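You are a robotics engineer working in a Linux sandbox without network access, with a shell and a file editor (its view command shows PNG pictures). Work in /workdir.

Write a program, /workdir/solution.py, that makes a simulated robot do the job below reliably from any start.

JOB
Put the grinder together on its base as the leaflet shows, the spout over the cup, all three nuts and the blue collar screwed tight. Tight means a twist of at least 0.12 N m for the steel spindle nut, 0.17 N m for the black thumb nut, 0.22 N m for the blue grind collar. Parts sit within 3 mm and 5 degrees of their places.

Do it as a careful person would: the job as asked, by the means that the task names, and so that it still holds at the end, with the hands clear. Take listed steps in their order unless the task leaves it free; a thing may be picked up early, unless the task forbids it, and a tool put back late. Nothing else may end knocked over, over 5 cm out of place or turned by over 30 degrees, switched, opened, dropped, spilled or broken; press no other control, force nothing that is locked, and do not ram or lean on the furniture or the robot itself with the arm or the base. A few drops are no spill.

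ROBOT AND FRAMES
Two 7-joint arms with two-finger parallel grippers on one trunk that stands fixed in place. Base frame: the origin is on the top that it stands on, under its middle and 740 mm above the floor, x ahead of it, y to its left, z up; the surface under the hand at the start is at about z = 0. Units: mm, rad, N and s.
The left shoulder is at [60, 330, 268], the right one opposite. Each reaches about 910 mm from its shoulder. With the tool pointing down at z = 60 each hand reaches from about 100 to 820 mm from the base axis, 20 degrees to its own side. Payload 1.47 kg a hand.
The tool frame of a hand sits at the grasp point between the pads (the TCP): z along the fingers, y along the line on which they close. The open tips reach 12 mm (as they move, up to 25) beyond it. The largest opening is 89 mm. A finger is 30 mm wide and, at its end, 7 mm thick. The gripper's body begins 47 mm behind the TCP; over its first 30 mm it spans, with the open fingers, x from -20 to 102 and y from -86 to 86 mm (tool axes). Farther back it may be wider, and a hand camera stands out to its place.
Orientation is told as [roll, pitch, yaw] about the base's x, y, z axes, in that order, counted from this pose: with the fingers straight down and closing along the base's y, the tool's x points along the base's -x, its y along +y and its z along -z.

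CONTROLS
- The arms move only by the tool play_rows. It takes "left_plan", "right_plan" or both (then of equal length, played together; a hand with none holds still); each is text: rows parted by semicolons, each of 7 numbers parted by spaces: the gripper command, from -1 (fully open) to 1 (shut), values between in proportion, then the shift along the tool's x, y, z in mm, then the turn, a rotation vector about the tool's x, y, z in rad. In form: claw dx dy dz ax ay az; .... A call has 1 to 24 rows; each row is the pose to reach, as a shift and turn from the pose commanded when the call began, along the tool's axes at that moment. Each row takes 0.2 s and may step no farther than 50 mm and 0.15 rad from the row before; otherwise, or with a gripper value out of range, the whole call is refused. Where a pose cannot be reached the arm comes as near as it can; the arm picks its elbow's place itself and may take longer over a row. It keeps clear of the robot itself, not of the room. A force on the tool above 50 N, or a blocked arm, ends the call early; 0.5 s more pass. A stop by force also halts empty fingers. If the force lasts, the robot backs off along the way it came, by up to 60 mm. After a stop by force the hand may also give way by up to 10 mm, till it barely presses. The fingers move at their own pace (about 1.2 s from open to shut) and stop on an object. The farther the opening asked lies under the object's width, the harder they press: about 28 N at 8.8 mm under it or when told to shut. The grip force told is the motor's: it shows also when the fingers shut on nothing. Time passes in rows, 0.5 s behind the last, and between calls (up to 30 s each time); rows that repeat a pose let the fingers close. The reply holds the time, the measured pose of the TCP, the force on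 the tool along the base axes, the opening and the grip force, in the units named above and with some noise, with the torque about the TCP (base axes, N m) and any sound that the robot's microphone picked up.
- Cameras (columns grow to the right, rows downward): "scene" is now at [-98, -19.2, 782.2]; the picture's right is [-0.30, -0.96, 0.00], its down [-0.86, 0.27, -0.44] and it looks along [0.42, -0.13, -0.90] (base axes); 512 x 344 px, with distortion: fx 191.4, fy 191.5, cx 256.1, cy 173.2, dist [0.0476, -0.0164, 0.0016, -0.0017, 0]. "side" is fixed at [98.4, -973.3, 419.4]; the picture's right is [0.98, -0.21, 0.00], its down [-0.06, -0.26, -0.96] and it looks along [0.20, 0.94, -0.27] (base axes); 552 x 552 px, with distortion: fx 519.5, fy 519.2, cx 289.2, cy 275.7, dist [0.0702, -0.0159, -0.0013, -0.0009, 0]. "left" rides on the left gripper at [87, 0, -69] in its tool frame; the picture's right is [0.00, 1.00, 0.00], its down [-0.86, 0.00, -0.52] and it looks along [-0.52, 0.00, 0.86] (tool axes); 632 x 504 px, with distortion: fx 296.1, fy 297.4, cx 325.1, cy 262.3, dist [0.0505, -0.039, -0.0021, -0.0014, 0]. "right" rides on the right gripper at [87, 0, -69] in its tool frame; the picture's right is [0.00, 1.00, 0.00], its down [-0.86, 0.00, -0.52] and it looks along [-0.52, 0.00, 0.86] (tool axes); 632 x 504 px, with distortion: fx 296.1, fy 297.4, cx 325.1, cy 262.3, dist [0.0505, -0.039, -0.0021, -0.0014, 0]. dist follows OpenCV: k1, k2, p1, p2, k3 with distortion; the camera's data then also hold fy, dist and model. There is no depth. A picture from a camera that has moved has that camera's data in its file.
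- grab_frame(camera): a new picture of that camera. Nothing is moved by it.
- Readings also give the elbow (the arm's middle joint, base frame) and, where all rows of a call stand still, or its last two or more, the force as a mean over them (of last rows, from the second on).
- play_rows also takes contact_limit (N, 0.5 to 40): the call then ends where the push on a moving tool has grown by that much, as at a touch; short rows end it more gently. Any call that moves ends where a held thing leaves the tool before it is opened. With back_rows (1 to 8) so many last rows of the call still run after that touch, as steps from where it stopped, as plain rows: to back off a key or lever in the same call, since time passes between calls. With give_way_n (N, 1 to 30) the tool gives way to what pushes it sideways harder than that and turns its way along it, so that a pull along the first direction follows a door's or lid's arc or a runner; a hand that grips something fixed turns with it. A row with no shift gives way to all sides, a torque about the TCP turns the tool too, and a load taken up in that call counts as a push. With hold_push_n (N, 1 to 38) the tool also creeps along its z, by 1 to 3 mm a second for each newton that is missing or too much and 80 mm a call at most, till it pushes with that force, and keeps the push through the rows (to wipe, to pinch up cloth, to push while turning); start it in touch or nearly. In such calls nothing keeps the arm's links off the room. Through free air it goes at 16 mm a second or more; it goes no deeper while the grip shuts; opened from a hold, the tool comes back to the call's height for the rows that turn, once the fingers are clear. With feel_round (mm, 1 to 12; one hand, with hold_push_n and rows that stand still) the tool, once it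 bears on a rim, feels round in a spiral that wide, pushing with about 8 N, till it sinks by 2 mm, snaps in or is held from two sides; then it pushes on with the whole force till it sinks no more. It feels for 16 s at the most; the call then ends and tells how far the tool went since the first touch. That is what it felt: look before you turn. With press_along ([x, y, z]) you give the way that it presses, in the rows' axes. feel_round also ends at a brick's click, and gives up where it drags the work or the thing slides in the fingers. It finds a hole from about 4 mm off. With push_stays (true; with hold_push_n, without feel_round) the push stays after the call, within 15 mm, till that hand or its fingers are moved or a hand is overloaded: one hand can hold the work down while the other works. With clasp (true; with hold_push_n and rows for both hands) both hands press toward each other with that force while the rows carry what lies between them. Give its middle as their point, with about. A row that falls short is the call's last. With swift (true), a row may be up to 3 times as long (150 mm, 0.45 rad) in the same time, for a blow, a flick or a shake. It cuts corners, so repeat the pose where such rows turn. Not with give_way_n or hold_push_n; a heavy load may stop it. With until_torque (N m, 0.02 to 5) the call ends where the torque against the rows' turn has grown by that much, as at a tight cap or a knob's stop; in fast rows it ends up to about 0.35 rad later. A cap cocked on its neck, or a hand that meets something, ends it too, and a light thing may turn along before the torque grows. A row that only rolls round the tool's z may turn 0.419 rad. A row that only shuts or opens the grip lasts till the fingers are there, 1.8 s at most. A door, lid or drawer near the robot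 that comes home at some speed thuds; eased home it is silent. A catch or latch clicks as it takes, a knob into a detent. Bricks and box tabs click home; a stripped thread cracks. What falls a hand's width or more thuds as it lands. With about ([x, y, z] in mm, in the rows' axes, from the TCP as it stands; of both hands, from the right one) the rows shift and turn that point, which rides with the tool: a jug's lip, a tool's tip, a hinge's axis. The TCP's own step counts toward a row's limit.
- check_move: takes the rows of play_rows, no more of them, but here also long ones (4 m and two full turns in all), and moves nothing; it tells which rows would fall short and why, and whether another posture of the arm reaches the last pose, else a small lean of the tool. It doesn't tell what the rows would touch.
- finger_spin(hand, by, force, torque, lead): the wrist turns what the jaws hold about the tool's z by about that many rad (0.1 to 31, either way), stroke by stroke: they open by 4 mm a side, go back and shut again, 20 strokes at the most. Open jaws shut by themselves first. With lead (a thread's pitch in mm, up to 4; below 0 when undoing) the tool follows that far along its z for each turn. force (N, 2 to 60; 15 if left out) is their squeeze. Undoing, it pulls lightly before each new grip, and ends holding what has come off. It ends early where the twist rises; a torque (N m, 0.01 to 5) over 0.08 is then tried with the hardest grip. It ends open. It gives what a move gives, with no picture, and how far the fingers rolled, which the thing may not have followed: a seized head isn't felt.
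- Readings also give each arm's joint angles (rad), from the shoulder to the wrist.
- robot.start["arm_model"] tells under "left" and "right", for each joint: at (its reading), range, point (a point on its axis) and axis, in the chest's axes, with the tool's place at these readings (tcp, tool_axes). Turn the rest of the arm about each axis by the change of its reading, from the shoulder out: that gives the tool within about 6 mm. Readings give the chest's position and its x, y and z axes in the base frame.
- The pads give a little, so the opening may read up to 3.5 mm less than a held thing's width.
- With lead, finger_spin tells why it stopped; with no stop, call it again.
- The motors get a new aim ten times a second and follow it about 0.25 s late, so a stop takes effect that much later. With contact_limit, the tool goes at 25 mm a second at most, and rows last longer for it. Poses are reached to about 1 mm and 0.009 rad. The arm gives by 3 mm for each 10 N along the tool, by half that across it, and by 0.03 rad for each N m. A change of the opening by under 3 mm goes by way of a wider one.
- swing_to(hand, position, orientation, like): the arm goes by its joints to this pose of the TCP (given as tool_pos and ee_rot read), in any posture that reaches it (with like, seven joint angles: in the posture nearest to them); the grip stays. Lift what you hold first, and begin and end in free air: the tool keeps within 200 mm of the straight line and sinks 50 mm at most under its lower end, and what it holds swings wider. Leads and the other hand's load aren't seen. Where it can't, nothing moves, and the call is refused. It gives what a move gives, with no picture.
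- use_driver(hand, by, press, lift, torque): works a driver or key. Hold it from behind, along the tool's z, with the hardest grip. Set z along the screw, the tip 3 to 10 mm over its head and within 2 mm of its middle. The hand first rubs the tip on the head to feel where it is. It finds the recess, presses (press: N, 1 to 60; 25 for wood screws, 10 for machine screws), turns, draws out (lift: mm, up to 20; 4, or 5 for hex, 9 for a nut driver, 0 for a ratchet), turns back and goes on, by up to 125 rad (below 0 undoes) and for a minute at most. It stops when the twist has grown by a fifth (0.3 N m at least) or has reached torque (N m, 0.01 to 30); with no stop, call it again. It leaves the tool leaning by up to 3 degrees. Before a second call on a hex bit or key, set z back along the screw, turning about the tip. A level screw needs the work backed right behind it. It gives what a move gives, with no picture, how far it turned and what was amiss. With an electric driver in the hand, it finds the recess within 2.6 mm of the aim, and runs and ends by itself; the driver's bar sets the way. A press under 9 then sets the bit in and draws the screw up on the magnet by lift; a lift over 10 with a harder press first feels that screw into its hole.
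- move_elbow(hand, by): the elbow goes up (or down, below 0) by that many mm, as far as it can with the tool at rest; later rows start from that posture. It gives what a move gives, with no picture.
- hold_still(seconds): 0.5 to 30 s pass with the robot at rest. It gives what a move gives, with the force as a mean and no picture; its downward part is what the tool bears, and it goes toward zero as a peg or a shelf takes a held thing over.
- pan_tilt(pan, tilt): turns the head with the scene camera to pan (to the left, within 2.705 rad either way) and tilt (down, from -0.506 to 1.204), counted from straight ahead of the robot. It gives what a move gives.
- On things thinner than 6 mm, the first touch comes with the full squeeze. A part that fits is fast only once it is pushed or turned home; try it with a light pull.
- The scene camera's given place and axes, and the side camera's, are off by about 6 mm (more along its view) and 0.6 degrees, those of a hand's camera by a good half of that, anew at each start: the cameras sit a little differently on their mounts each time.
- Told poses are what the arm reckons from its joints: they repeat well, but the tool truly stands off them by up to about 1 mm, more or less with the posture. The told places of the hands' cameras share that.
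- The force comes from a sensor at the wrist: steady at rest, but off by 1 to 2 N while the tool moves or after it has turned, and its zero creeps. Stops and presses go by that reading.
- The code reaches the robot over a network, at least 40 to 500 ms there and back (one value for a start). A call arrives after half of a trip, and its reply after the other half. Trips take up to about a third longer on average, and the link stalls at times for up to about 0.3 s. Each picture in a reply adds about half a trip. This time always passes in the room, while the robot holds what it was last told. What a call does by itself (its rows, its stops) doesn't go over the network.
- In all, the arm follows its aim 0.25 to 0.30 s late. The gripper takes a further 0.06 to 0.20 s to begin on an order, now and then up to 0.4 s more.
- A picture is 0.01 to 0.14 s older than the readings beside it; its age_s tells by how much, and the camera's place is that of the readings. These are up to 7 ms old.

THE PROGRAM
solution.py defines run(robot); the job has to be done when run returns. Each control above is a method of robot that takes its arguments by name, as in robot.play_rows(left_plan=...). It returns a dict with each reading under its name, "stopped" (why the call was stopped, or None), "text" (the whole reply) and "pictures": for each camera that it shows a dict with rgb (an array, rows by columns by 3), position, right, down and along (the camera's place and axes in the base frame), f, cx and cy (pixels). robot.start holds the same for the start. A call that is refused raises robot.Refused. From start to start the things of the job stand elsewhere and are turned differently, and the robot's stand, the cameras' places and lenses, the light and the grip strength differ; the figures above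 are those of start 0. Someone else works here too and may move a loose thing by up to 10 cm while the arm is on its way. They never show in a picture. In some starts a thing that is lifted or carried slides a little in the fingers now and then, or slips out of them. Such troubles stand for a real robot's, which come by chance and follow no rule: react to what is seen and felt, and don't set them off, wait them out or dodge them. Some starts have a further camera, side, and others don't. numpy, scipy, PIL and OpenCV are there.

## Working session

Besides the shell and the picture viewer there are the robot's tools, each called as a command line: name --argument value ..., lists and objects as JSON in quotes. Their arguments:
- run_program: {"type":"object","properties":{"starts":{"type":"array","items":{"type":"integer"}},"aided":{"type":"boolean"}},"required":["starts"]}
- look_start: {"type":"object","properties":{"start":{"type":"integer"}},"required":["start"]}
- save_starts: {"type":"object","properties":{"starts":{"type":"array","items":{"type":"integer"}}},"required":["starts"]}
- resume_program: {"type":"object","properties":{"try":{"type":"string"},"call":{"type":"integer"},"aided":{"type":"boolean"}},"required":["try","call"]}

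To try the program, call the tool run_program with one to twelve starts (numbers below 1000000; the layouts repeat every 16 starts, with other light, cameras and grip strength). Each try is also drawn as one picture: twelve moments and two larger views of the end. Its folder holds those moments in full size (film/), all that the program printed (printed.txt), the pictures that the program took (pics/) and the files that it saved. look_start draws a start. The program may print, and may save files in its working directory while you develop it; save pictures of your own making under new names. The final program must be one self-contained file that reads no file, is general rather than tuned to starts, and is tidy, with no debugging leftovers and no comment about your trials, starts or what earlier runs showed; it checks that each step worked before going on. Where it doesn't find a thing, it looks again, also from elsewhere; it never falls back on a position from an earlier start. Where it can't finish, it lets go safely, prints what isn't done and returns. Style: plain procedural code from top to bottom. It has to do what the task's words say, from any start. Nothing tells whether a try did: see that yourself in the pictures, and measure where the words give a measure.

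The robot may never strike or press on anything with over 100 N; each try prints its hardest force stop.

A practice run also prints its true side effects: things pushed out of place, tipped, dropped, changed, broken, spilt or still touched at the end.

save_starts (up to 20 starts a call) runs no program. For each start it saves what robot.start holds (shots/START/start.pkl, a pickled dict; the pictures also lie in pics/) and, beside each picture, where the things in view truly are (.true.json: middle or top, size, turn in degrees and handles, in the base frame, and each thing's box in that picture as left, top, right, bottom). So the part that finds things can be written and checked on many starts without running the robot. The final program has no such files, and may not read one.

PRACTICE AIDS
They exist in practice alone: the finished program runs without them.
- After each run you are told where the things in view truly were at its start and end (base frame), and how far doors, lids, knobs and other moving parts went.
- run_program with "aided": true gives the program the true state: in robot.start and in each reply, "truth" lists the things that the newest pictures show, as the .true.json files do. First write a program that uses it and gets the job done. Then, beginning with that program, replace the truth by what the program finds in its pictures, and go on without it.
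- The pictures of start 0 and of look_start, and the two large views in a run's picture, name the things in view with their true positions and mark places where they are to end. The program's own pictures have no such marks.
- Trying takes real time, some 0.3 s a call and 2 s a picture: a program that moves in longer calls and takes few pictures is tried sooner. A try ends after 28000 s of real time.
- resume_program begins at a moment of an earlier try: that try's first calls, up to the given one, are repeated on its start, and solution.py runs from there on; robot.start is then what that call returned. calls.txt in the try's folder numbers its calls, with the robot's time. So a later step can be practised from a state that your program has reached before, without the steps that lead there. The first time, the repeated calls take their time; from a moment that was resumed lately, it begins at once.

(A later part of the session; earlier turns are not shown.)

```bash
cd /workdir; cat src/1_head.py src/2_vision.py
```

```text
"""Put the grinder together on its base, in the leaflet's order.

The head camera finds the base and the hand cameras find the parts. Each part
is measured from above, gripped, measured again in the fingers, lowered onto
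its seat under a force guard and then checked by its height and by a picture.
Lengths are in mm, angles in rad, forces in N, twists in N m.
"""
import cv2
import numpy as np
from scipy.ndimage import maximum_filter, uniform_filter1d
from scipy.spatial.transform import Rotation

cv2.setNumThreads(1)

# Half of each part's cross-section as (radius, height) corners.
OUTLINE = {
    'cup': [(0, 0), (26, 0), (26, 58), (23.4, 58), (23.4, 3), (0, 3)],
    'bush': [(4.6, 0), (10, 0), (10, 8), (4.6, 8)],
    'sweeper': [(4.6, 0), (23, 0), (23, 3), (10, 3), (10, 10), (4.6, 10)],
    'cone': [(4.6, 0), (15.5, 0), (9.5, 18), (4.6, 18)],
    'worm': [(4.6, 0), (10, 0), (10, 12), (4.6, 12)],
    'spindle nut': [(3.2, 0), (10.2, 0), (10.2, 13), (3.2, 13)],
    'housing': [(24.8, 0), (29, 0), (29, 56), (25.2, 56)],
    'thumb nut': [(3.2, 0), (11.8, 0), (11.8, 15), (3.2, 15)],
    'ring': [(17, 0), (24, 0), (24, 30), (28.5, 30), (28.5, 38), (17.5, 38), (13.7, 18)],
    'collar': [(30, 0), (33.6, 0), (33.6, 18), (27, 18), (27, 32), (21.5, 32), (21.5, 14), (30, 14)],
    'seal': [(17.8, 0), (21, 0), (21, 8), (24.5, 8), (24.5, 16), (17.8, 16)],
    'hopper': [(14.5, 0), (17, 0), (17, 12), (22, 12), (29, 30), (29, 68), (26.8, 68), (26.8, 34), (22, 34), (14.5, 14)],
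    'guard': [(0, 0), (7, 0), (7, 24), (0, 24), (0, 0), (20.5, 0), (25, 0), (25, 4), (20.5, 4), (20.5, 0)],
    'lid': [(0, 0), (26, 0), (26, 7), (29, 7), (29, 11), (9, 11), (9, 25), (0, 25)],
    'spindle': [(0, 84.7), (3.9, 84.7), (3.9, 129.7), (3.1, 129.7), (3.1, 141.7), (0, 141.7)],
    'stud': [(0, 78.7), (3.1, 78.7), (3.1, 97), (0, 97)],
}
# The rings (radius, height) that show best from above; the colour is read just inside the first.
RINGS = {
    'cup': [(26, 58), (23.4, 58)],
    'bush': [(10, 8), (4.6, 8)],
    'sweeper': [(10, 10), (4.6, 10), (23, 3)],
    'cone': [(9.5, 18), (4.6, 18), (15, 1)],
    'worm': [(10, 12), (4.6, 12)],
    'spindle nut': [(10.2, 13), (3.2, 13)],
    'housing': [(29, 56), (25.2, 56)],
    'thumb nut': [(11.8, 15), (3.2, 15)],
    'ring': [(28.5, 38), (17.5, 38), (13.7, 18)],
    'collar': [(27, 32), (21.5, 32), (33.6, 18)],
    'seal': [(24.5, 16), (17.8, 16)],
    'hopper': [(28, 68), (28, 32), (22, 34), (22, 12), (16, 13)],
    'guard': [(25, 4), (20.5, 4), (7, 24)],
    'lid': [(29, 11)],
}
# Colour against the table as logarithms: brightness, redness, blueness, and the spread of the brightness.
TINT = {
    'cup': (-0.5, 0.44, -0.31, 0.3),
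    'bush': (-0.2, 0.2, -0.74, 0.45),
    'sweeper': (0.18, 0.01, 0.0, 0.15),
    'cone': (0.1, -0.03, 0.05, 0.35),
    'worm': (-0.32, -0.52, -0.33, 0.3),
    'spindle nut': (0.0, -0.02, 0.04, 0.3),
    'housing': (0.08, -0.03, 0.05, 0.25),
    'thumb nut': (-0.96, -0.01, 0.04, 0.25),
    'ring': (-0.65, -0.04, 0.07, 0.2),
    'collar': (-0.5, -0.34, 0.44, 0.3),
    'seal': (-1.0, 0.86, -0.03, 0.3),
    'hopper': (-0.07, 0.02, -0.02, 0.15),
    'guard': (-0.14, 0.19, -0.63, 0.3),
    'lid': (-1.12, 0.0, 0.03, 0.25),
}
BOX_HALF = np.array([49.5, 84.6])
BOX_TOP = 78.7
BOX_ROUND = 7.7
STUD_OFFSET = 66.0
CUP_OFFSET = 83.0

# Where the fingers take each part: its width there, and the fingertips' height over its foot.
GRIP = {
    'cup': (52, 38), 'bush': (20, 2), 'sweeper': (46, 2), 'cone': (31, 1.5), 'worm': (21, 2.5),
    'spindle nut': (21, 4), 'housing': (59, 34), 'thumb nut': (24, 8), 'ring': (57, 31),
    'collar': (54, 21), 'seal': (49, 9.5), 'hopper': (58, 48), 'guard': (14, 17), 'lid': (18, 13),
}
# The leaflet's steps: the part, its seat on the base (toward the back, to the left), the height of its foot
# where it enters and where it rests, and the part that it enters where that is not the base.
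STEPS = [
    ('cup', (-CUP_OFFSET, 0), 14, 9, None),
    ('bush', (0, 0), 143, 84, None),
    ('sweeper', (0, 0), 143, 92, None),
    ('cone', (0, 0), 143, 102, None),
    ('worm', (0, 0), 143, 120, None),
    ('spindle nut', (0, 0), 143, 138.6, None),
    ('housing', (0, 0), 146, 78, None),
    ('thumb nut', (0, STUD_OFFSET), 98, 92.3, None),
    ('thumb nut', (0, -STUD_OFFSET), 98, 92.3, None),
    ('ring', (0, 0), 146, 104, 'housing'),
    ('collar', (0, 0), 146, 134.5, 'ring'),
    ('seal', (0, 0), 160, 152, 'collar'),
    ('hopper', (0, 0), 168, 156, 'seal'),
    ('guard', (0, 0), 224, 190, 'hopper'),
    ('lid', (0, 0), 224, 217, 'hopper'),
]
# Pitch, the height of the foot once screwed home, and the twist asked for.
THREAD = {'spindle nut': (1, 132.3, 0.12), 'thumb nut': (1, 85.3, 0.17), 'collar': (2, 128, 0.22)}

SHOULDER = {'left': np.array([60.0, 330.0]), 'right': np.array([60.0, -330.0])}
INWARD = {'left': -1, 'right': 1}
OPEN = 88.8
HIGH = 330.0
CAMERA_OUT = 87.0
TCP_IN_CAMERA = np.array([0, 38.8, 104.0])
LOOK_BACK = 57.0
SLIDES = np.arange(-8, 88) / 4
# Survey views: the bearing from the shoulder (inward counts up), the reach and the tool's tilt.
SURVEY = [(1.25, 280, 0), (0.45, 470, 0.3), (0.2, 280, 0), (-0.8, 280, 0)]
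MORE_VIEWS = [(1.9, 250, 0), (0.85, 430, 0.3), (0.7, 250, 0), (-0.25, 470, 0.3), (-0.3, 250, 0), (-1.4, 250, 0)]

job = {}


# ---------------------------------------------------------------- geometry

def unit(angle):
    return np.stack([np.cos(angle), np.sin(angle)], -1)


def wrap(angle):
    return (angle + np.pi) % (2 * np.pi) - np.pi


def heading(vector):
    return np.arctan2(vector[1], vector[0])


def turn(rotation_vector):
    return cv2.Rodrigues(np.array(rotation_vector, float))[0]


def with_z(xy, z):
    xy = np.asarray(xy, float)
    return np.concatenate([xy, np.broadcast_to(z, xy.shape[:-1])[..., None]], -1)


def upright(xy, z=0.0, yaw=0.0):
    """A pose: position and rotation vector."""
    return np.array([xy[0], xy[1], z, 0, 0, yaw])


def to_world(pose, points):
    return np.asarray(points) @ turn(pose[3:6]).T + pose[:3]


def to_local(pose, points):
    return (np.asarray(points) - pose[:3]) @ turn(pose[3:6])


def grid(centre, reach, cell):
    steps = cell * np.arange(-int(reach / cell), int(reach / cell) + 1)
    return np.stack(np.meshgrid(centre[0] + steps, centre[1] + steps), -1)


# ---------------------------------------------------------------- pictures

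def develop(raw):
    """Undistort a picture and note its grain and its camera."""
    lens = np.array([[raw['f'], 0, raw['cx']], [0, raw['fy'], raw['cy']], [0, 0, 1]])
    maps = cv2.initUndistortRectifyMap(lens, np.array(raw['dist'], float), None, lens,
                                       raw['rgb'].shape[1::-1], cv2.CV_32FC1)
    image = cv2.remap(raw['rgb'], *maps, cv2.INTER_CUBIC, borderMode=cv2.BORDER_REPLICATE)
    rows = image[::7].astype(np.float32)
    grain = np.median(np.linalg.norm(rows[:, 2:] - rows[:, :-2], axis=-1))
    axes = Rotation.from_matrix(np.c_[raw['right'], raw['down'], raw['along']]).as_matrix()
    return dict(image=image, grain=max(grain, 1.5), lens=lens, axes=axes, eye=np.array(raw['position'], float))


def remount(pic, mount):
    """The same picture with its camera shifted and turned along its own axes."""
    return dict(pic, eye=pic['eye'] + pic['axes'] @ mount[:3], axes=pic['axes'] @ turn(mount[3:]))


def project(pic, points):
    rays = (points - pic['eye']) @ pic['axes'] @ pic['lens'].T
    return rays[..., :2] / np.maximum(rays[..., 2:], 1e-3)


def in_frame(pic, pixels, above_fingers=False):
    rows, columns = pic['image'].shape[:2]
    if above_fingers:
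        rows = pic['lens'][1, 2] + 0.15 * pic['lens'][1, 1]
    return (pixels > 5).all(-1) & (pixels[..., 0] < columns - 6) & (pixels[..., 1] < rows - 6)


def sample(pic, pixels):
    flat = pixels.reshape(len(pixels), -1, 2).astype(np.float32)
    colours = cv2.remap(pic['image'].astype(np.float32), flat, None, cv2.INTER_CUBIC,
                        borderMode=cv2.BORDER_REPLICATE)
    return colours.reshape(*pixels.shape[:-1], -1)


def plan_view(pic, cells, z):
    """The picture laid on the level plane at height z, one pixel for each cell of a grid."""
    cell = cells[0, 1, 0] - cells[0, 0, 0]
    plane = np.c_[[cell, 0, 0], [0, cell, 0], with_z(cells[0, 0], z) - pic['eye']]
    view = cv2.warpPerspective(pic['image'], pic['lens'] @ pic['axes'].T @ plane, cells.shape[1::-1],
                               flags=cv2.INTER_CUBIC | cv2.WARP_INVERSE_MAP, borderMode=cv2.BORDER_REPLICATE)
    return view.astype(np.float32)


def edge_field(view, grain):
    """Which way the edges run at each pixel, whichever side is darker: cosine and sine of twice their normal's angle."""
    view = cv2.GaussianBlur(np.float32(view), (0, 0), 0.7)
    dx, dy = (cv2.Sobel(view, -1, *order, scale=1 / 8) for order in ((1, 0), (0, 1)))
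    xx, yy, xy = (cv2.GaussianBlur((a * b).sum(-1), (0, 0), 0.6) for a, b in ((dx, dx), (dy, dy), (dx, dy)))
    return np.dstack([xx - yy, 2 * xy]) / np.float32(xx + yy + (0.25 * grain) ** 2)[..., None]


# ---------------------------------------------------------------- edge models
# An edge model takes the camera's place in the thing's own frame and gives
# curves of CURVE points each, and which of those points can be seen.

CURVE = 48
AROUND = unit(np.linspace(0, 2 * np.pi, CURVE, endpoint=False))


def unhidden(kind, curves, eye):
    """Which points the round body of this kind does not hide from the eye."""
    if kind == 'hopper':
        return np.ones(curves.shape[:-1], bool)
    solid = np.zeros((640, 160), np.uint8)
    cv2.fillPoly(solid, [np.int32(np.round((np.array(OUTLINE[kind]) + (0, 2)) * 4))], 1)
    solid = cv2.erode(solid, np.ones((3, 3), np.uint8))
    rays = eye - curves
    rays /= np.linalg.norm(rays, axis=-1, keepdims=True)
    path = curves[..., None, :] + rays[..., None, :] * np.geomspace(0.8, 70, 32)[:, None]
    column = np.minimum(np.hypot(path[..., 0], path[..., 1]) * 4 + 0.5, 159).astype(int)
    row = np.clip((path[..., 2] + 2) * 4 + 0.5, 0, 639).astype(int)
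    return ~solid[row, column].any(-1)


def skin(kind, eye):
    """Points along and beside those rims of a part that the eye sees."""
    corners = np.array(OUTLINE[kind], float)
    section = [corner + step * unit(heading(neighbour - corner)) for shift in (-1, 1) for step in (0.3, 1, 1.7)
               for corner, neighbour in zip(corners, np.roll(corners, shift, 0))]
    points = np.concatenate([with_z(r * unit(np.arange(0, 2 * np.pi, 1 / r)), z) for r, z in section if r > 2])
    return points[unhidden(kind, points, eye)]


def round_edges(kind, eye):
    corners = OUTLINE[kind]
    curves = [with_z(r * AROUND, z) for r, z in dict.fromkeys(corners) if r > 0]
    distance = np.hypot(*eye[:2])
    for (r, low), (r_high, high) in zip(corners, corners[1:]):
        if r == r_high and high - low > 6 and 0 < r < 0.8 * distance:
            for side in (-1, 1):
                flank = r * unit(heading(eye) + side * np.arccos(r / distance))
                curves.append(np.linspace(with_z(flank, low + 1), with_z(flank, high - 1), CURVE))
    curves = np.array(curves)
    return curves, unhidden(kind, curves, eye)


def part_edges(kind, eye):
    curves, seen = round_edges(kind, eye)
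    if kind != 'housing':
        return curves, seen
    wings = []
    for side in (-1, 1):
        wings.append(with_z(3.5 * AROUND + (0, side * STUD_OFFSET), 6))
        wings.append(np.linspace((-11, side * 79, 6), (11, side * 79, 6), CURVE))
        wings += [np.linspace((x, side * 34, 6), (x, side * 77, 6), CURVE) for x in (-13, 13)]
    wings = np.array(wings)
    return np.concatenate([curves, wings]), np.concatenate([seen, unhidden(kind, wings, eye)])


def box_edges(eye):
    """The outline of the base's rounded top, as seen from above it."""
    curves, seen = [], []
    for across in (0, 1):
        for side in (-1, 1):
            centre = np.array([BOX_HALF[across], BOX_TOP]) - BOX_ROUND
            sight = np.array([side * eye[across], eye[2]]) - centre
            out, z = centre + BOX_ROUND * unit(heading(sight) - np.pi / 2)
            line = np.zeros((CURVE, 3))
            line[:, across] = side * out
            line[:, 1 - across] = np.linspace(-1, 1, CURVE) * (BOX_HALF[1 - across] - 8)
            line[:, 2] = z
            curves.append(line)
            seen.append(np.full(CURVE, sight[0] < BOX_ROUND - 2))
    return np.array(curves), np.array(seen)


def bare_base_edges(eye):
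    pieces = [box_edges(eye), round_edges('spindle', eye)]
    for side in (-1, 1):
        place = np.array([0, side * STUD_OFFSET, 0])
        curves, seen = round_edges('stud', eye - place)
        pieces.append((curves + place, seen))
    return tuple(np.concatenate(piece) for piece in zip(*pieces))


# ---------------------------------------------------------------- fitting

def nearest_edges(pic, pixels, span):
    """For each point of the curves: the normal, the offset to the edge along it, and the edge's clarity."""
    along = np.gradient(pixels, axis=1)
    spacing = np.linalg.norm(along, axis=-1) + 1e-9
    along /= spacing[..., None]
    normal = along[..., ::-1] * (1, -1)
    steps = np.arange(-span - 1.5, span + 1.6, 0.5)
    across = pixels[..., None, :] + steps[:, None] * normal[..., None, :]
    colours = sum(sample(pic, across + k * along[..., None, :]) for k in (-1.2, 0, 1.2)) / 3
    colours = uniform_filter1d(colours, 3, axis=1)
    slope = np.linalg.norm(colours[..., 3:, :] - colours[..., :-3, :], axis=-1)
    steps = steps[3:] - 0.75
    before, here, after = slope[..., :-2], slope[..., 1:-1], slope[..., 2:]
    offsets = steps[1:-1] + 0.25 * np.clip((after - before) / np.maximum(2 * here - before - after, 1e-6), -1, 1)
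    merit = here * ((here >= before) & (here >= after)) * np.exp(-(offsets / span) ** 2)
    best = merit.argmax(-1)[..., None]
    strength = np.take_along_axis(here * (merit > 0), best, -1)[..., 0] / pic['grain']
    clarity = strength ** 2 / (strength ** 2 + 1.5 ** 2)
    return normal, np.take_along_axis(offsets, best, -1)[..., 0], clarity, np.minimum(spacing, 4) ** 0.5


def fit(pics, model, start, slack, spans=(3, 2, 1.5, 1.5)):
    """Move an edge model onto the edges in the pictures.

    start is a pose, or a pose followed by a change of the camera's mount; slack
    is how far each of its numbers may be off. Returns the fitted numbers and
    the share of the model that lies on clear edges.
    """
    def pixels_at(pic, curves, numbers):
        return project(remount(pic, numbers[6:]) if len(numbers) > 6 else pic, to_world(numbers, curves))

    nudges = np.diag(slack)[np.flatnonzero(slack)].astype(float)
    change = np.zeros(len(nudges))
    for span in spans:
        numbers = start + change @ nudges
        rows = []
        for pic in pics:
            curves, seen = model(to_local(numbers, pic['eye']))
            pixels = pixels_at(pic, curves, numbers)
            seen = seen & in_frame(pic, pixels)
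            normal, offset, clarity, length = nearest_edges(pic, pixels, span)
            slopes = [((pixels_at(pic, curves, numbers + 0.01 * nudge) - pixels) * normal).sum(-1) * 100
                      for nudge in nudges]
            rows.append(np.stack([offset, clarity, length, *slopes], -1)[seen])
        rows = np.concatenate(rows)
        if len(rows) < 20:
            return start, 0.0
        offset, clarity, length, slopes = *rows[:, :3].T, rows[:, 3:]
        miss = offset
        for scale in span * np.array([1, 0.6, 0.4, 0.3, 0.3]):
            weighted = slopes.T * (clarity * length / (1 + (miss / scale) ** 2) ** 2)
            step = np.linalg.solve(weighted @ slopes + np.eye(len(change)), weighted @ offset - change)
            miss = offset - slopes @ step
        change += step
    return start + change @ nudges, np.average(clarity * np.exp(-(miss / 0.9) ** 2), weights=length)


def best(fits):
    return max(fits, key=lambda fitted: fitted[1])


def fit_part(pics, kind, start, slack, spans=(3, 2, 1.5, 1.5)):
    return fit(pics, lambda eye: part_edges(kind, eye), start, slack, spans)
```

```bash
cd /workdir; cat src/3_find.py src/4_room.py
```

```text
# ---------------------------------------------------------------- finding

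def sight_base(pic, centre, reach):
    """The likeliest place of the navy box, with the black tray in front of it, and how well it shows."""
    cells = grid(centre, reach, 3.0)
    framed = in_frame(pic, project(pic, with_z(cells, BOX_TOP)))
    near = np.linalg.norm(cells - centre, axis=-1) < 300
    table = np.percentile(plan_view(pic, cells, 0)[framed & near], 65, axis=0)
    navy = framed
    for z in (15, BOX_TOP):
        colour = plan_view(pic, cells, z) / table
        blueness = (colour[..., 2] - colour[..., 0]) / (colour.sum(-1) + 0.3)
        navy = np.minimum(navy, np.clip(blueness / 0.07, 0, 1) * (colour[..., 1] < 0.75))
    window = grid((0, 0), 120, 3.0)
    best = (-1,)
    for yaw in np.arange(0, np.pi, 0.04):
        outside = (abs(window @ unit(yaw + np.array([0, np.pi / 2])).T) - BOX_HALF).max(-1)
        inside, border = outside < 0, (outside > 0) & (outside < 18)
        score = cv2.filter2D(np.float32(navy), -1, np.float32(inside / inside.sum() - border / border.sum()))
        score *= cells[..., 0] > 130
        best = max(best, (score.max(), yaw, *cells.reshape(-1, 2)[score.argmax()]))
    score, yaw, *xy = best
    tray = with_z(grid((-CUP_OFFSET - 8, 0), 20, 5.0), 10)
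    return score, min((upright(xy, 0, yaw - half) for half in (0, np.pi)),
                      key=lambda pose: np.median(sample(pic, project(pic, to_world(pose, tray)))))


def ring_evidence(pic, cells, kinds):
    """For each kind, how well the picture's edges form its rings about each cell of a grid."""
    cell = cells[0, 1, 0] - cells[0, 0, 0]
    framed = in_frame(pic, project(pic, with_z(cells, 0)), True)
    field = cv2.split(edge_field(plan_view(pic, cells, 0), pic['grain']) * framed[..., None])
    nadir = (pic['eye'][:2] - cells[0, 0]) / cell
    evidence = {}
    for kind in kinds:
        evidence[kind] = 0
        for radius, z in RINGS[kind]:
            swell = pic['eye'][2] / (pic['eye'][2] - z)
            x, y = np.moveaxis(grid((0, 0), radius * swell + 2 * cell, cell), -1, 0)
            band = np.exp(-((np.hypot(x, y) - radius * swell) / (0.7 * cell)) ** 2)
            twice = 2 * np.arctan2(y, x)
            score = sum(cv2.filter2D(part, -1, np.float32(band * wave(twice) / band.sum()), borderType=cv2.BORDER_CONSTANT)
                        for part, wave in zip(field, (np.cos, np.sin)))
            score = cv2.warpAffine(score, np.c_[swell * np.eye(2), (1 - swell) * nadir], score.shape[::-1],
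                                   flags=cv2.INTER_LINEAR | cv2.WARP_INVERSE_MAP)
            evidence[kind] += score / len(RINGS[kind])
    return evidence


def tint(pic, kind, xy):
    """The colour of a part's top against the table round it: brightness, redness and blueness, as logarithms."""
    radius, z = RINGS[kind][0]
    widest = max(RINGS[kind])[0]
    face = sample(pic, project(pic, with_z(xy + (radius - 2) * AROUND, z)))
    table = sample(pic, project(pic, with_z(xy + np.concatenate([(widest + gap) * AROUND for gap in (15, 30, 45)]), 0)))
    table = table[np.argsort(table.min(-1))[len(table) // 2:-len(table) // 6]]
    red, green, blue = np.log((np.median(face, 0) + 8) / (np.median(table, 0) + 8))
    return np.array([green, red - green, blue - green])


def colour_match(pic, kind, xy):
    *expected, spread = TINT[kind]
    hue_spread = 0.06 + 0.2 * np.hypot(*expected[1:])
    return np.exp(-0.25 * np.sum(((tint(pic, kind, xy) - expected) / (spread, hue_spread, hue_spread)) ** 2))


def housing_yaw(pic, xy):
    """The turn that puts the dark spout and the two wing holes where the picture shows them."""
    def brightness(points, z):
        return np.log(sample(pic, project(pic, with_z(xy + points, z)))[..., 1].clip(0) + 8)

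    yaws = np.arange(0, 2 * np.pi, 0.03)
    spout = np.array([-along * unit(yaws) + across * unit(yaws + np.pi / 2)
                      for along in (45, 55, 65) for across in (-6, 0, 6)])
    score = -brightness(spout, 22).mean(0)
    for side in (-1, 1):
        holes = side * STUD_OFFSET * unit(yaws + np.pi / 2)
        score += 0.5 * (brightness(holes + 8 * AROUND[::6, None], 6).min(0) - brightness(holes[None], 6)[0]).clip(0)
    return wrap(yaws[score.argmax()])


def sight_parts(pic, kinds, centre, reach):
    """Everything about the centre that may be a part of these kinds, as (merit, kind, pose)."""
    cells = grid(centre, reach, max(1.0, pic['eye'][2] / 280))
    sightings = []
    for kind, evidence in ring_evidence(pic, cells, kinds).items():
        peaks = (evidence == maximum_filter(evidence, 15)) & (evidence > 0.2)
        for strength, xy in sorted(zip(evidence[peaks], cells[peaks]), key=lambda peak: -peak[0])[:15]:
            match = colour_match(pic, kind, xy)
            if strength * match < 0.15:
                continue
            winged = kind == 'housing'
            pose, quality = fit_part([pic], kind, upright(xy, 0, housing_yaw(pic, xy) if winged else 0),
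                                     [2, 2, 0, 0, 0, 0.05 * winged])
            sightings.append((np.sqrt(strength * quality) * match, kind, pose))
    return sightings


# ---------------------------------------------------------------- room
# Obstacles are upright cylinders: rows of x, y, radius and top. A stance of a
# hand is x, y, z of the TCP, the bearing of its camera, and its tilt that way.

def radius_of(kind):
    return max(OUTLINE[kind])[0]


def height_of(kind):
    return max(z for _, z in OUTLINE[kind])


def cylinders_at(pose, cylinders):
    cylinders = np.array(cylinders, float)
    return np.c_[to_world(pose, with_z(cylinders[:, :2], 0))[:, :2], cylinders[:, 2:]]


def part_cylinders(kind, pose):
    cylinders = [(0, 0, radius_of(kind), pose[2] + height_of(kind))]
    if kind == 'housing':
        cylinders += [(0, y, 16, pose[2] + 12) for y in (-68, -44, 44, 68)]
        cylinders += [(x, 0, 13, pose[2] + 22) for x in (-63, -42)]
    return cylinders_at(pose, cylinders)


def grinder_cylinders():
    box = [(x, y, 12, BOX_TOP) for x in np.linspace(-39, 39, 5) for y in np.linspace(-74, 74, 9)]
    box += [(-CUP_OFFSET, 0, 42, 14), (0, 0, 5, 143), (0, STUD_OFFSET, 4, 98), (0, -STUD_OFFSET, 4, 98)]
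    fitted = [part_cylinders(kind, upright(seat, z)) for kind, seat, z in job['fitted']]
    return cylinders_at(job['base'], np.concatenate([box, *fitted]))


def robot_cylinders():
    feet = [(*shoulder, radius, top) for shoulder in SHOULDER.values() for radius, top in ((63, 15), (46, 300))]
    return np.array([*feet, (0, 0, 30, 500)])


def clearance(points, cylinders):
    points = points.reshape(-1, 1, 3)
    beside = np.linalg.norm(points[..., :2] - cylinders[:, :2], axis=-1) - cylinders[:, 2]
    return np.maximum(beside, points[..., 2] - cylinders[:, 3]).min()


def behind_base(points):
    return to_local(job['base'], points)[..., 0]


def leaflet_height(points):
    """The leaflet leans back behind the base: its height under these points, below zero in front of it."""
    return np.minimum(1.5 * (behind_base(points) - 190), 270)


def near_wall(points):
    return behind_base(points).max() > 395


def tool_axes(stance):
    cos, sin = unit(stance[3])
    return np.array([[cos, sin, 0], [sin, -cos, 0], [0, 0, -1]]) @ turn([0, stance[4], 0])


def tip_length(gap):
    """How far the fingertips reach beyond the TCP at this opening."""
    return np.sqrt(55 ** 2 - (gap / 2 - 9) ** 2) - 30


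def hand_points(stance, gap):
    """Points on the fingers, the gripper's body, the camera and the wrist."""
    tip = tip_length(gap)
    fingers = [(x, side * (gap / 2 + out), z) for x in (-15, 0, 15) for side in (-1, 1)
               for out, z in ((0, tip), (7, tip), (14, tip - 20), (27, tip - 46), (42, -47))]
    camera = [(x, y, -47) for x in (40, 60, 80, 102) for y in (-22, 0, 22)]
    wrist = [with_z(AROUND[::4] * half, z) for half, z in (((38, 55), -77), ((48, 48), -170))]
    return np.concatenate([fingers, camera, *wrist]) @ tool_axes(stance).T + stance[:3]


def headroom(hand, stance):
    """The lowest TCP height at which the hand and its load pass well over everything there."""
    points = hand_points(stance, job['opening'][hand])
    if job['load'] and job['load']['hand'] == hand:
        reach = 80 if job['load']['kind'] == 'housing' else radius_of(job['load']['kind'])
        foot = stance[:3] + tool_axes(stance) @ job['load']['foot']
        points = np.concatenate([points, [foot], foot + with_z(reach * AROUND[::3], 0)])
    cylinders = grinder_cylinders()
    near = np.linalg.norm(points[:, None, :2] - cylinders[:, :2], axis=-1) < cylinders[:, 2] + 20
    under = np.maximum((near * cylinders[:, 3]).max(-1), leaflet_height(points)).clip(height_of('hopper'))
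    return stance[2] + (under + 14 - points[:, 2]).max()


def loose_parts():
    """Give each part that is still loose the best sighting that overlaps no better one."""
    wanted, parts, taken = list(job['loose']), [], np.array([(0, 0, 0, 0)])
    for _, kind, pose in sorted(job['sightings'], key=lambda sighting: -sighting[0]):
        if kind in wanted:
            own = part_cylinders(kind, pose)
            gaps = np.linalg.norm(own[:, None, :2] - taken[:, :2], axis=-1) - own[:, None, 2] - taken[:, 2]
            if gaps.min() > -5:
                wanted.remove(kind)
                parts.append((kind, pose))
                taken = np.concatenate([taken, own])
    return parts


def obstacles(but_at):
    """Everything on the table except the part at this place."""
    parts = [part_cylinders(kind, pose) for kind, pose in loose_parts() if np.linalg.norm(pose[:2] - but_at) > 15]
    return np.concatenate([grinder_cylinders(), robot_cylinders(), *parts])


# ---------------------------------------------------------------- moving

def command(control, **arguments):
    reply = getattr(job['robot'], control)(**arguments)
    open('replies.txt', 'a').write(f"\n>>> {control} {str(arguments)[:1800]}\n{reply['text']}\n")  # dev
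    if 'clock' in reply:
        job['readings'] = reply
    if reply.get('stopped'): note('  stop', control, reply['stopped'][:150])  # dev
    if 'sound' in reply['text'] or 'microphone' in reply['text']: note('  SOUND', [l for l in reply['text'].split('\n') if 'sound' in l or 'micro' in l])  # dev
    return reply


def reading(hand, name):
    return np.array(job['readings'][f'{hand}_{name}'], float)


def tool_now(hand):
    axes = Rotation.from_euler('xyz', reading(hand, 'ee_rot')).as_matrix() * (-1, 1, -1)
    return reading(hand, 'tool_pos'), axes


def stance_now(hand):
    position, axes = tool_now(hand)
    return np.array([*position, heading(axes[:, 1]) + np.pi / 2, np.arcsin(axes[2, 0])])


def plan_text(hand, moves):
    claw = np.clip(1 - 2 * job['opening'][hand] / OPEN, -1, 1)
    return {f'{hand}_plan': '; '.join(' '.join(f'{value:.4f}' for value in (claw, *move)) for move in moves)}


def moves_to(hand, stances):
    position, axes = tool_now(hand)
    return [(*(stance[:3] - position) @ axes, *Rotation.from_matrix(axes.T @ tool_axes(stance)).as_rotvec())
            for stance in stances]


def play(hand, moves, **guards):
    return command('play_rows', **plan_text(hand, moves), **guards)['stopped']


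def stay(hand, **guards):
    return play(hand, np.zeros((2, 6)), **guards)


def set_fingers(hand, gap):
    job['opening'][hand] = gap
    stay(hand)


def follow(hand, stances, step=42, **guards):
    """Go through the stances in straight lines. Returns why the hand stopped early, if it did."""
    corners = np.array([stance_now(hand), *stances])
    corners[:, 3] = np.unwrap(corners[:, 3])
    path = []
    for start, end in zip(corners, corners[1:]):
        rows = max(np.linalg.norm((end - start)[:3]) / step, np.linalg.norm((end - start)[3:]) / 0.13)
        path += list(np.linspace(start, end, int(rows) + 2)[1:])
    for piece in np.array_split(path + path[-1:], len(path) // 22 + 1):
        stopped = play(hand, moves_to(hand, piece), **guards)
        if stopped:
            return stopped
    return None


def lower(hand, stance, limit=4):
    """Go gently down to the stance, or till something is touched."""
    follow(hand, [stance], step=6, contact_limit=limit)


def at_height(stance, z):
    return np.array([stance[0], stance[1], z, stance[3], stance[4]])


def bearing(hand, xy):
    return heading(xy[:2] - SHOULDER[hand])


def reach_to(hand, xy):
    return np.linalg.norm(xy[:2] - SHOULDER[hand])


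def route(hand, goal):
    """Stances from here to the goal: round the shoulder, the way that the wrist can roll, and over everything."""
    ends = np.array([[bearing(hand, end), reach_to(hand, end), end[2], wrap(end[3] - bearing(hand, end)), end[4]]
                     for end in (stance_now(hand), goal)])
    roll = -INWARD[hand] * reading(hand, 'joint angles')[6]
    ends[0, 3] = roll + wrap(ends[0, 3] - roll)
    sweep, stretch, _, twist, lean = ends[1] - ends[0]
    count = int(max(np.hypot(sweep * ends[:, 1].max(), stretch) / 36, np.hypot(sweep + twist, lean) / 0.125)) + 2
    path = np.array([(*SHOULDER[hand] + reach * unit(angle), z, angle + roll, tilt)
                     for angle, reach, z, roll, tilt in np.linspace(*ends, count)])
    needed = np.maximum(maximum_filter([headroom(hand, stance) for stance in path], 3), path[:, 2])
    path[:, 2] = np.minimum(np.maximum.accumulate(needed), np.maximum.accumulate(needed[::-1])[::-1])
    if path[0, 2] < ends[0, 2] + 3:
        path = path[1:]
    return [*path, goal] if path[-1, 2] > goal[2] + 1 else [*path[:-1], goal]


def in_reach(hand, stances):
    stances = stances[:-3][::len(stances) // 20 + 1] + stances[-3:]
    try:
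        text = command('check_move', **plan_text(hand, moves_to(hand, stances)))['text']
    except job['robot'].Refused:
        return False
    if 'fall short' in text: note('  check', stances[-1], text[:200])  # dev
    return 'fall short' not in text


def travel(hand, goal):
    """Returns whether the hand came to the goal."""
    stopped = follow(hand, route(hand, goal))
    miss = stance_now(hand) - goal
    if np.linalg.norm(miss[:3]) > 3: note('  travel miss', hand, goal, miss, reading(hand, 'joint angles'))  # dev
    return not stopped and np.linalg.norm(miss[:3]) < 6 and abs(wrap(miss[3])) < 0.1


def swing(hand, stance):
    """Go by the joints to a stance in free air, ending with the elbow up. Returns whether that was possible."""
    reach = reach_to(hand, stance)
    like = [INWARD[hand] * bearing(hand, stance), np.interp(reach, (150, 370, 700), (-0.8, -0.25, 1.0)), 0,
            np.interp(reach, (150, 370, 700), (2.9, 2.4, 0.9)), 0, 1,
            -INWARD[hand] * wrap(stance[3] - bearing(hand, stance))]
    orientation = Rotation.from_matrix(tool_axes(stance) * (-1, 1, -1)).as_euler('xyz')
    try:
        return not command('swing_to', hand=hand, position=stance[:3].tolist(), orientation=orientation.tolist(),
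                           like=[float(angle) for angle in like])['stopped']
    except job['robot'].Refused:
        note('  swing refused', hand, stance)  # dev
        return False


def straighten(hand):
    """Bring an elbow that has wandered back to the top."""
    if abs(reading(hand, 'joint angles')[[2, 4]]).max() > 0.4:
        stance = stance_now(hand)
        stance[2] = max(stance[2], headroom(hand, stance) + 50)
        before = reading(hand, 'joint angles')  # dev
        follow(hand, [stance])
        swing(hand, stance)
        note('  straighten', before, reading(hand, 'joint angles'))  # dev


def high_stance(hand, inward, reach, tilt=0.0):
    angle = INWARD[hand] * inward
    return np.array([*SHOULDER[hand] + reach * unit(angle), HIGH, angle, tilt])


def clear_of_wall(hand, inward, reach):
    """Whether the hand can swing out to this bearing without coming near the wall."""
    return not any(near_wall(hand_points(high_stance(hand, angle, reach), OPEN)) for angle in np.linspace(1, inward, 9))


def parking(hand):
    inward = next((angle for angle in np.arange(-0.7, 1, 0.2) if clear_of_wall(hand, angle, 260)), 1)
    return high_stance(hand, inward, 260)


def park(hand):
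    goal = parking(hand)
    if np.linalg.norm((stance_now(hand) - goal)[:3]) > 20:
        job['opening'][hand] = OPEN
        if not (travel(hand, goal) or travel(hand, goal)):
            raise RuntimeError(f'the {hand} arm cannot be moved out of the way')
        straighten(hand)


def take_turn(hand):
    park('left' if hand == 'right' else 'right')
    straighten(hand)
```

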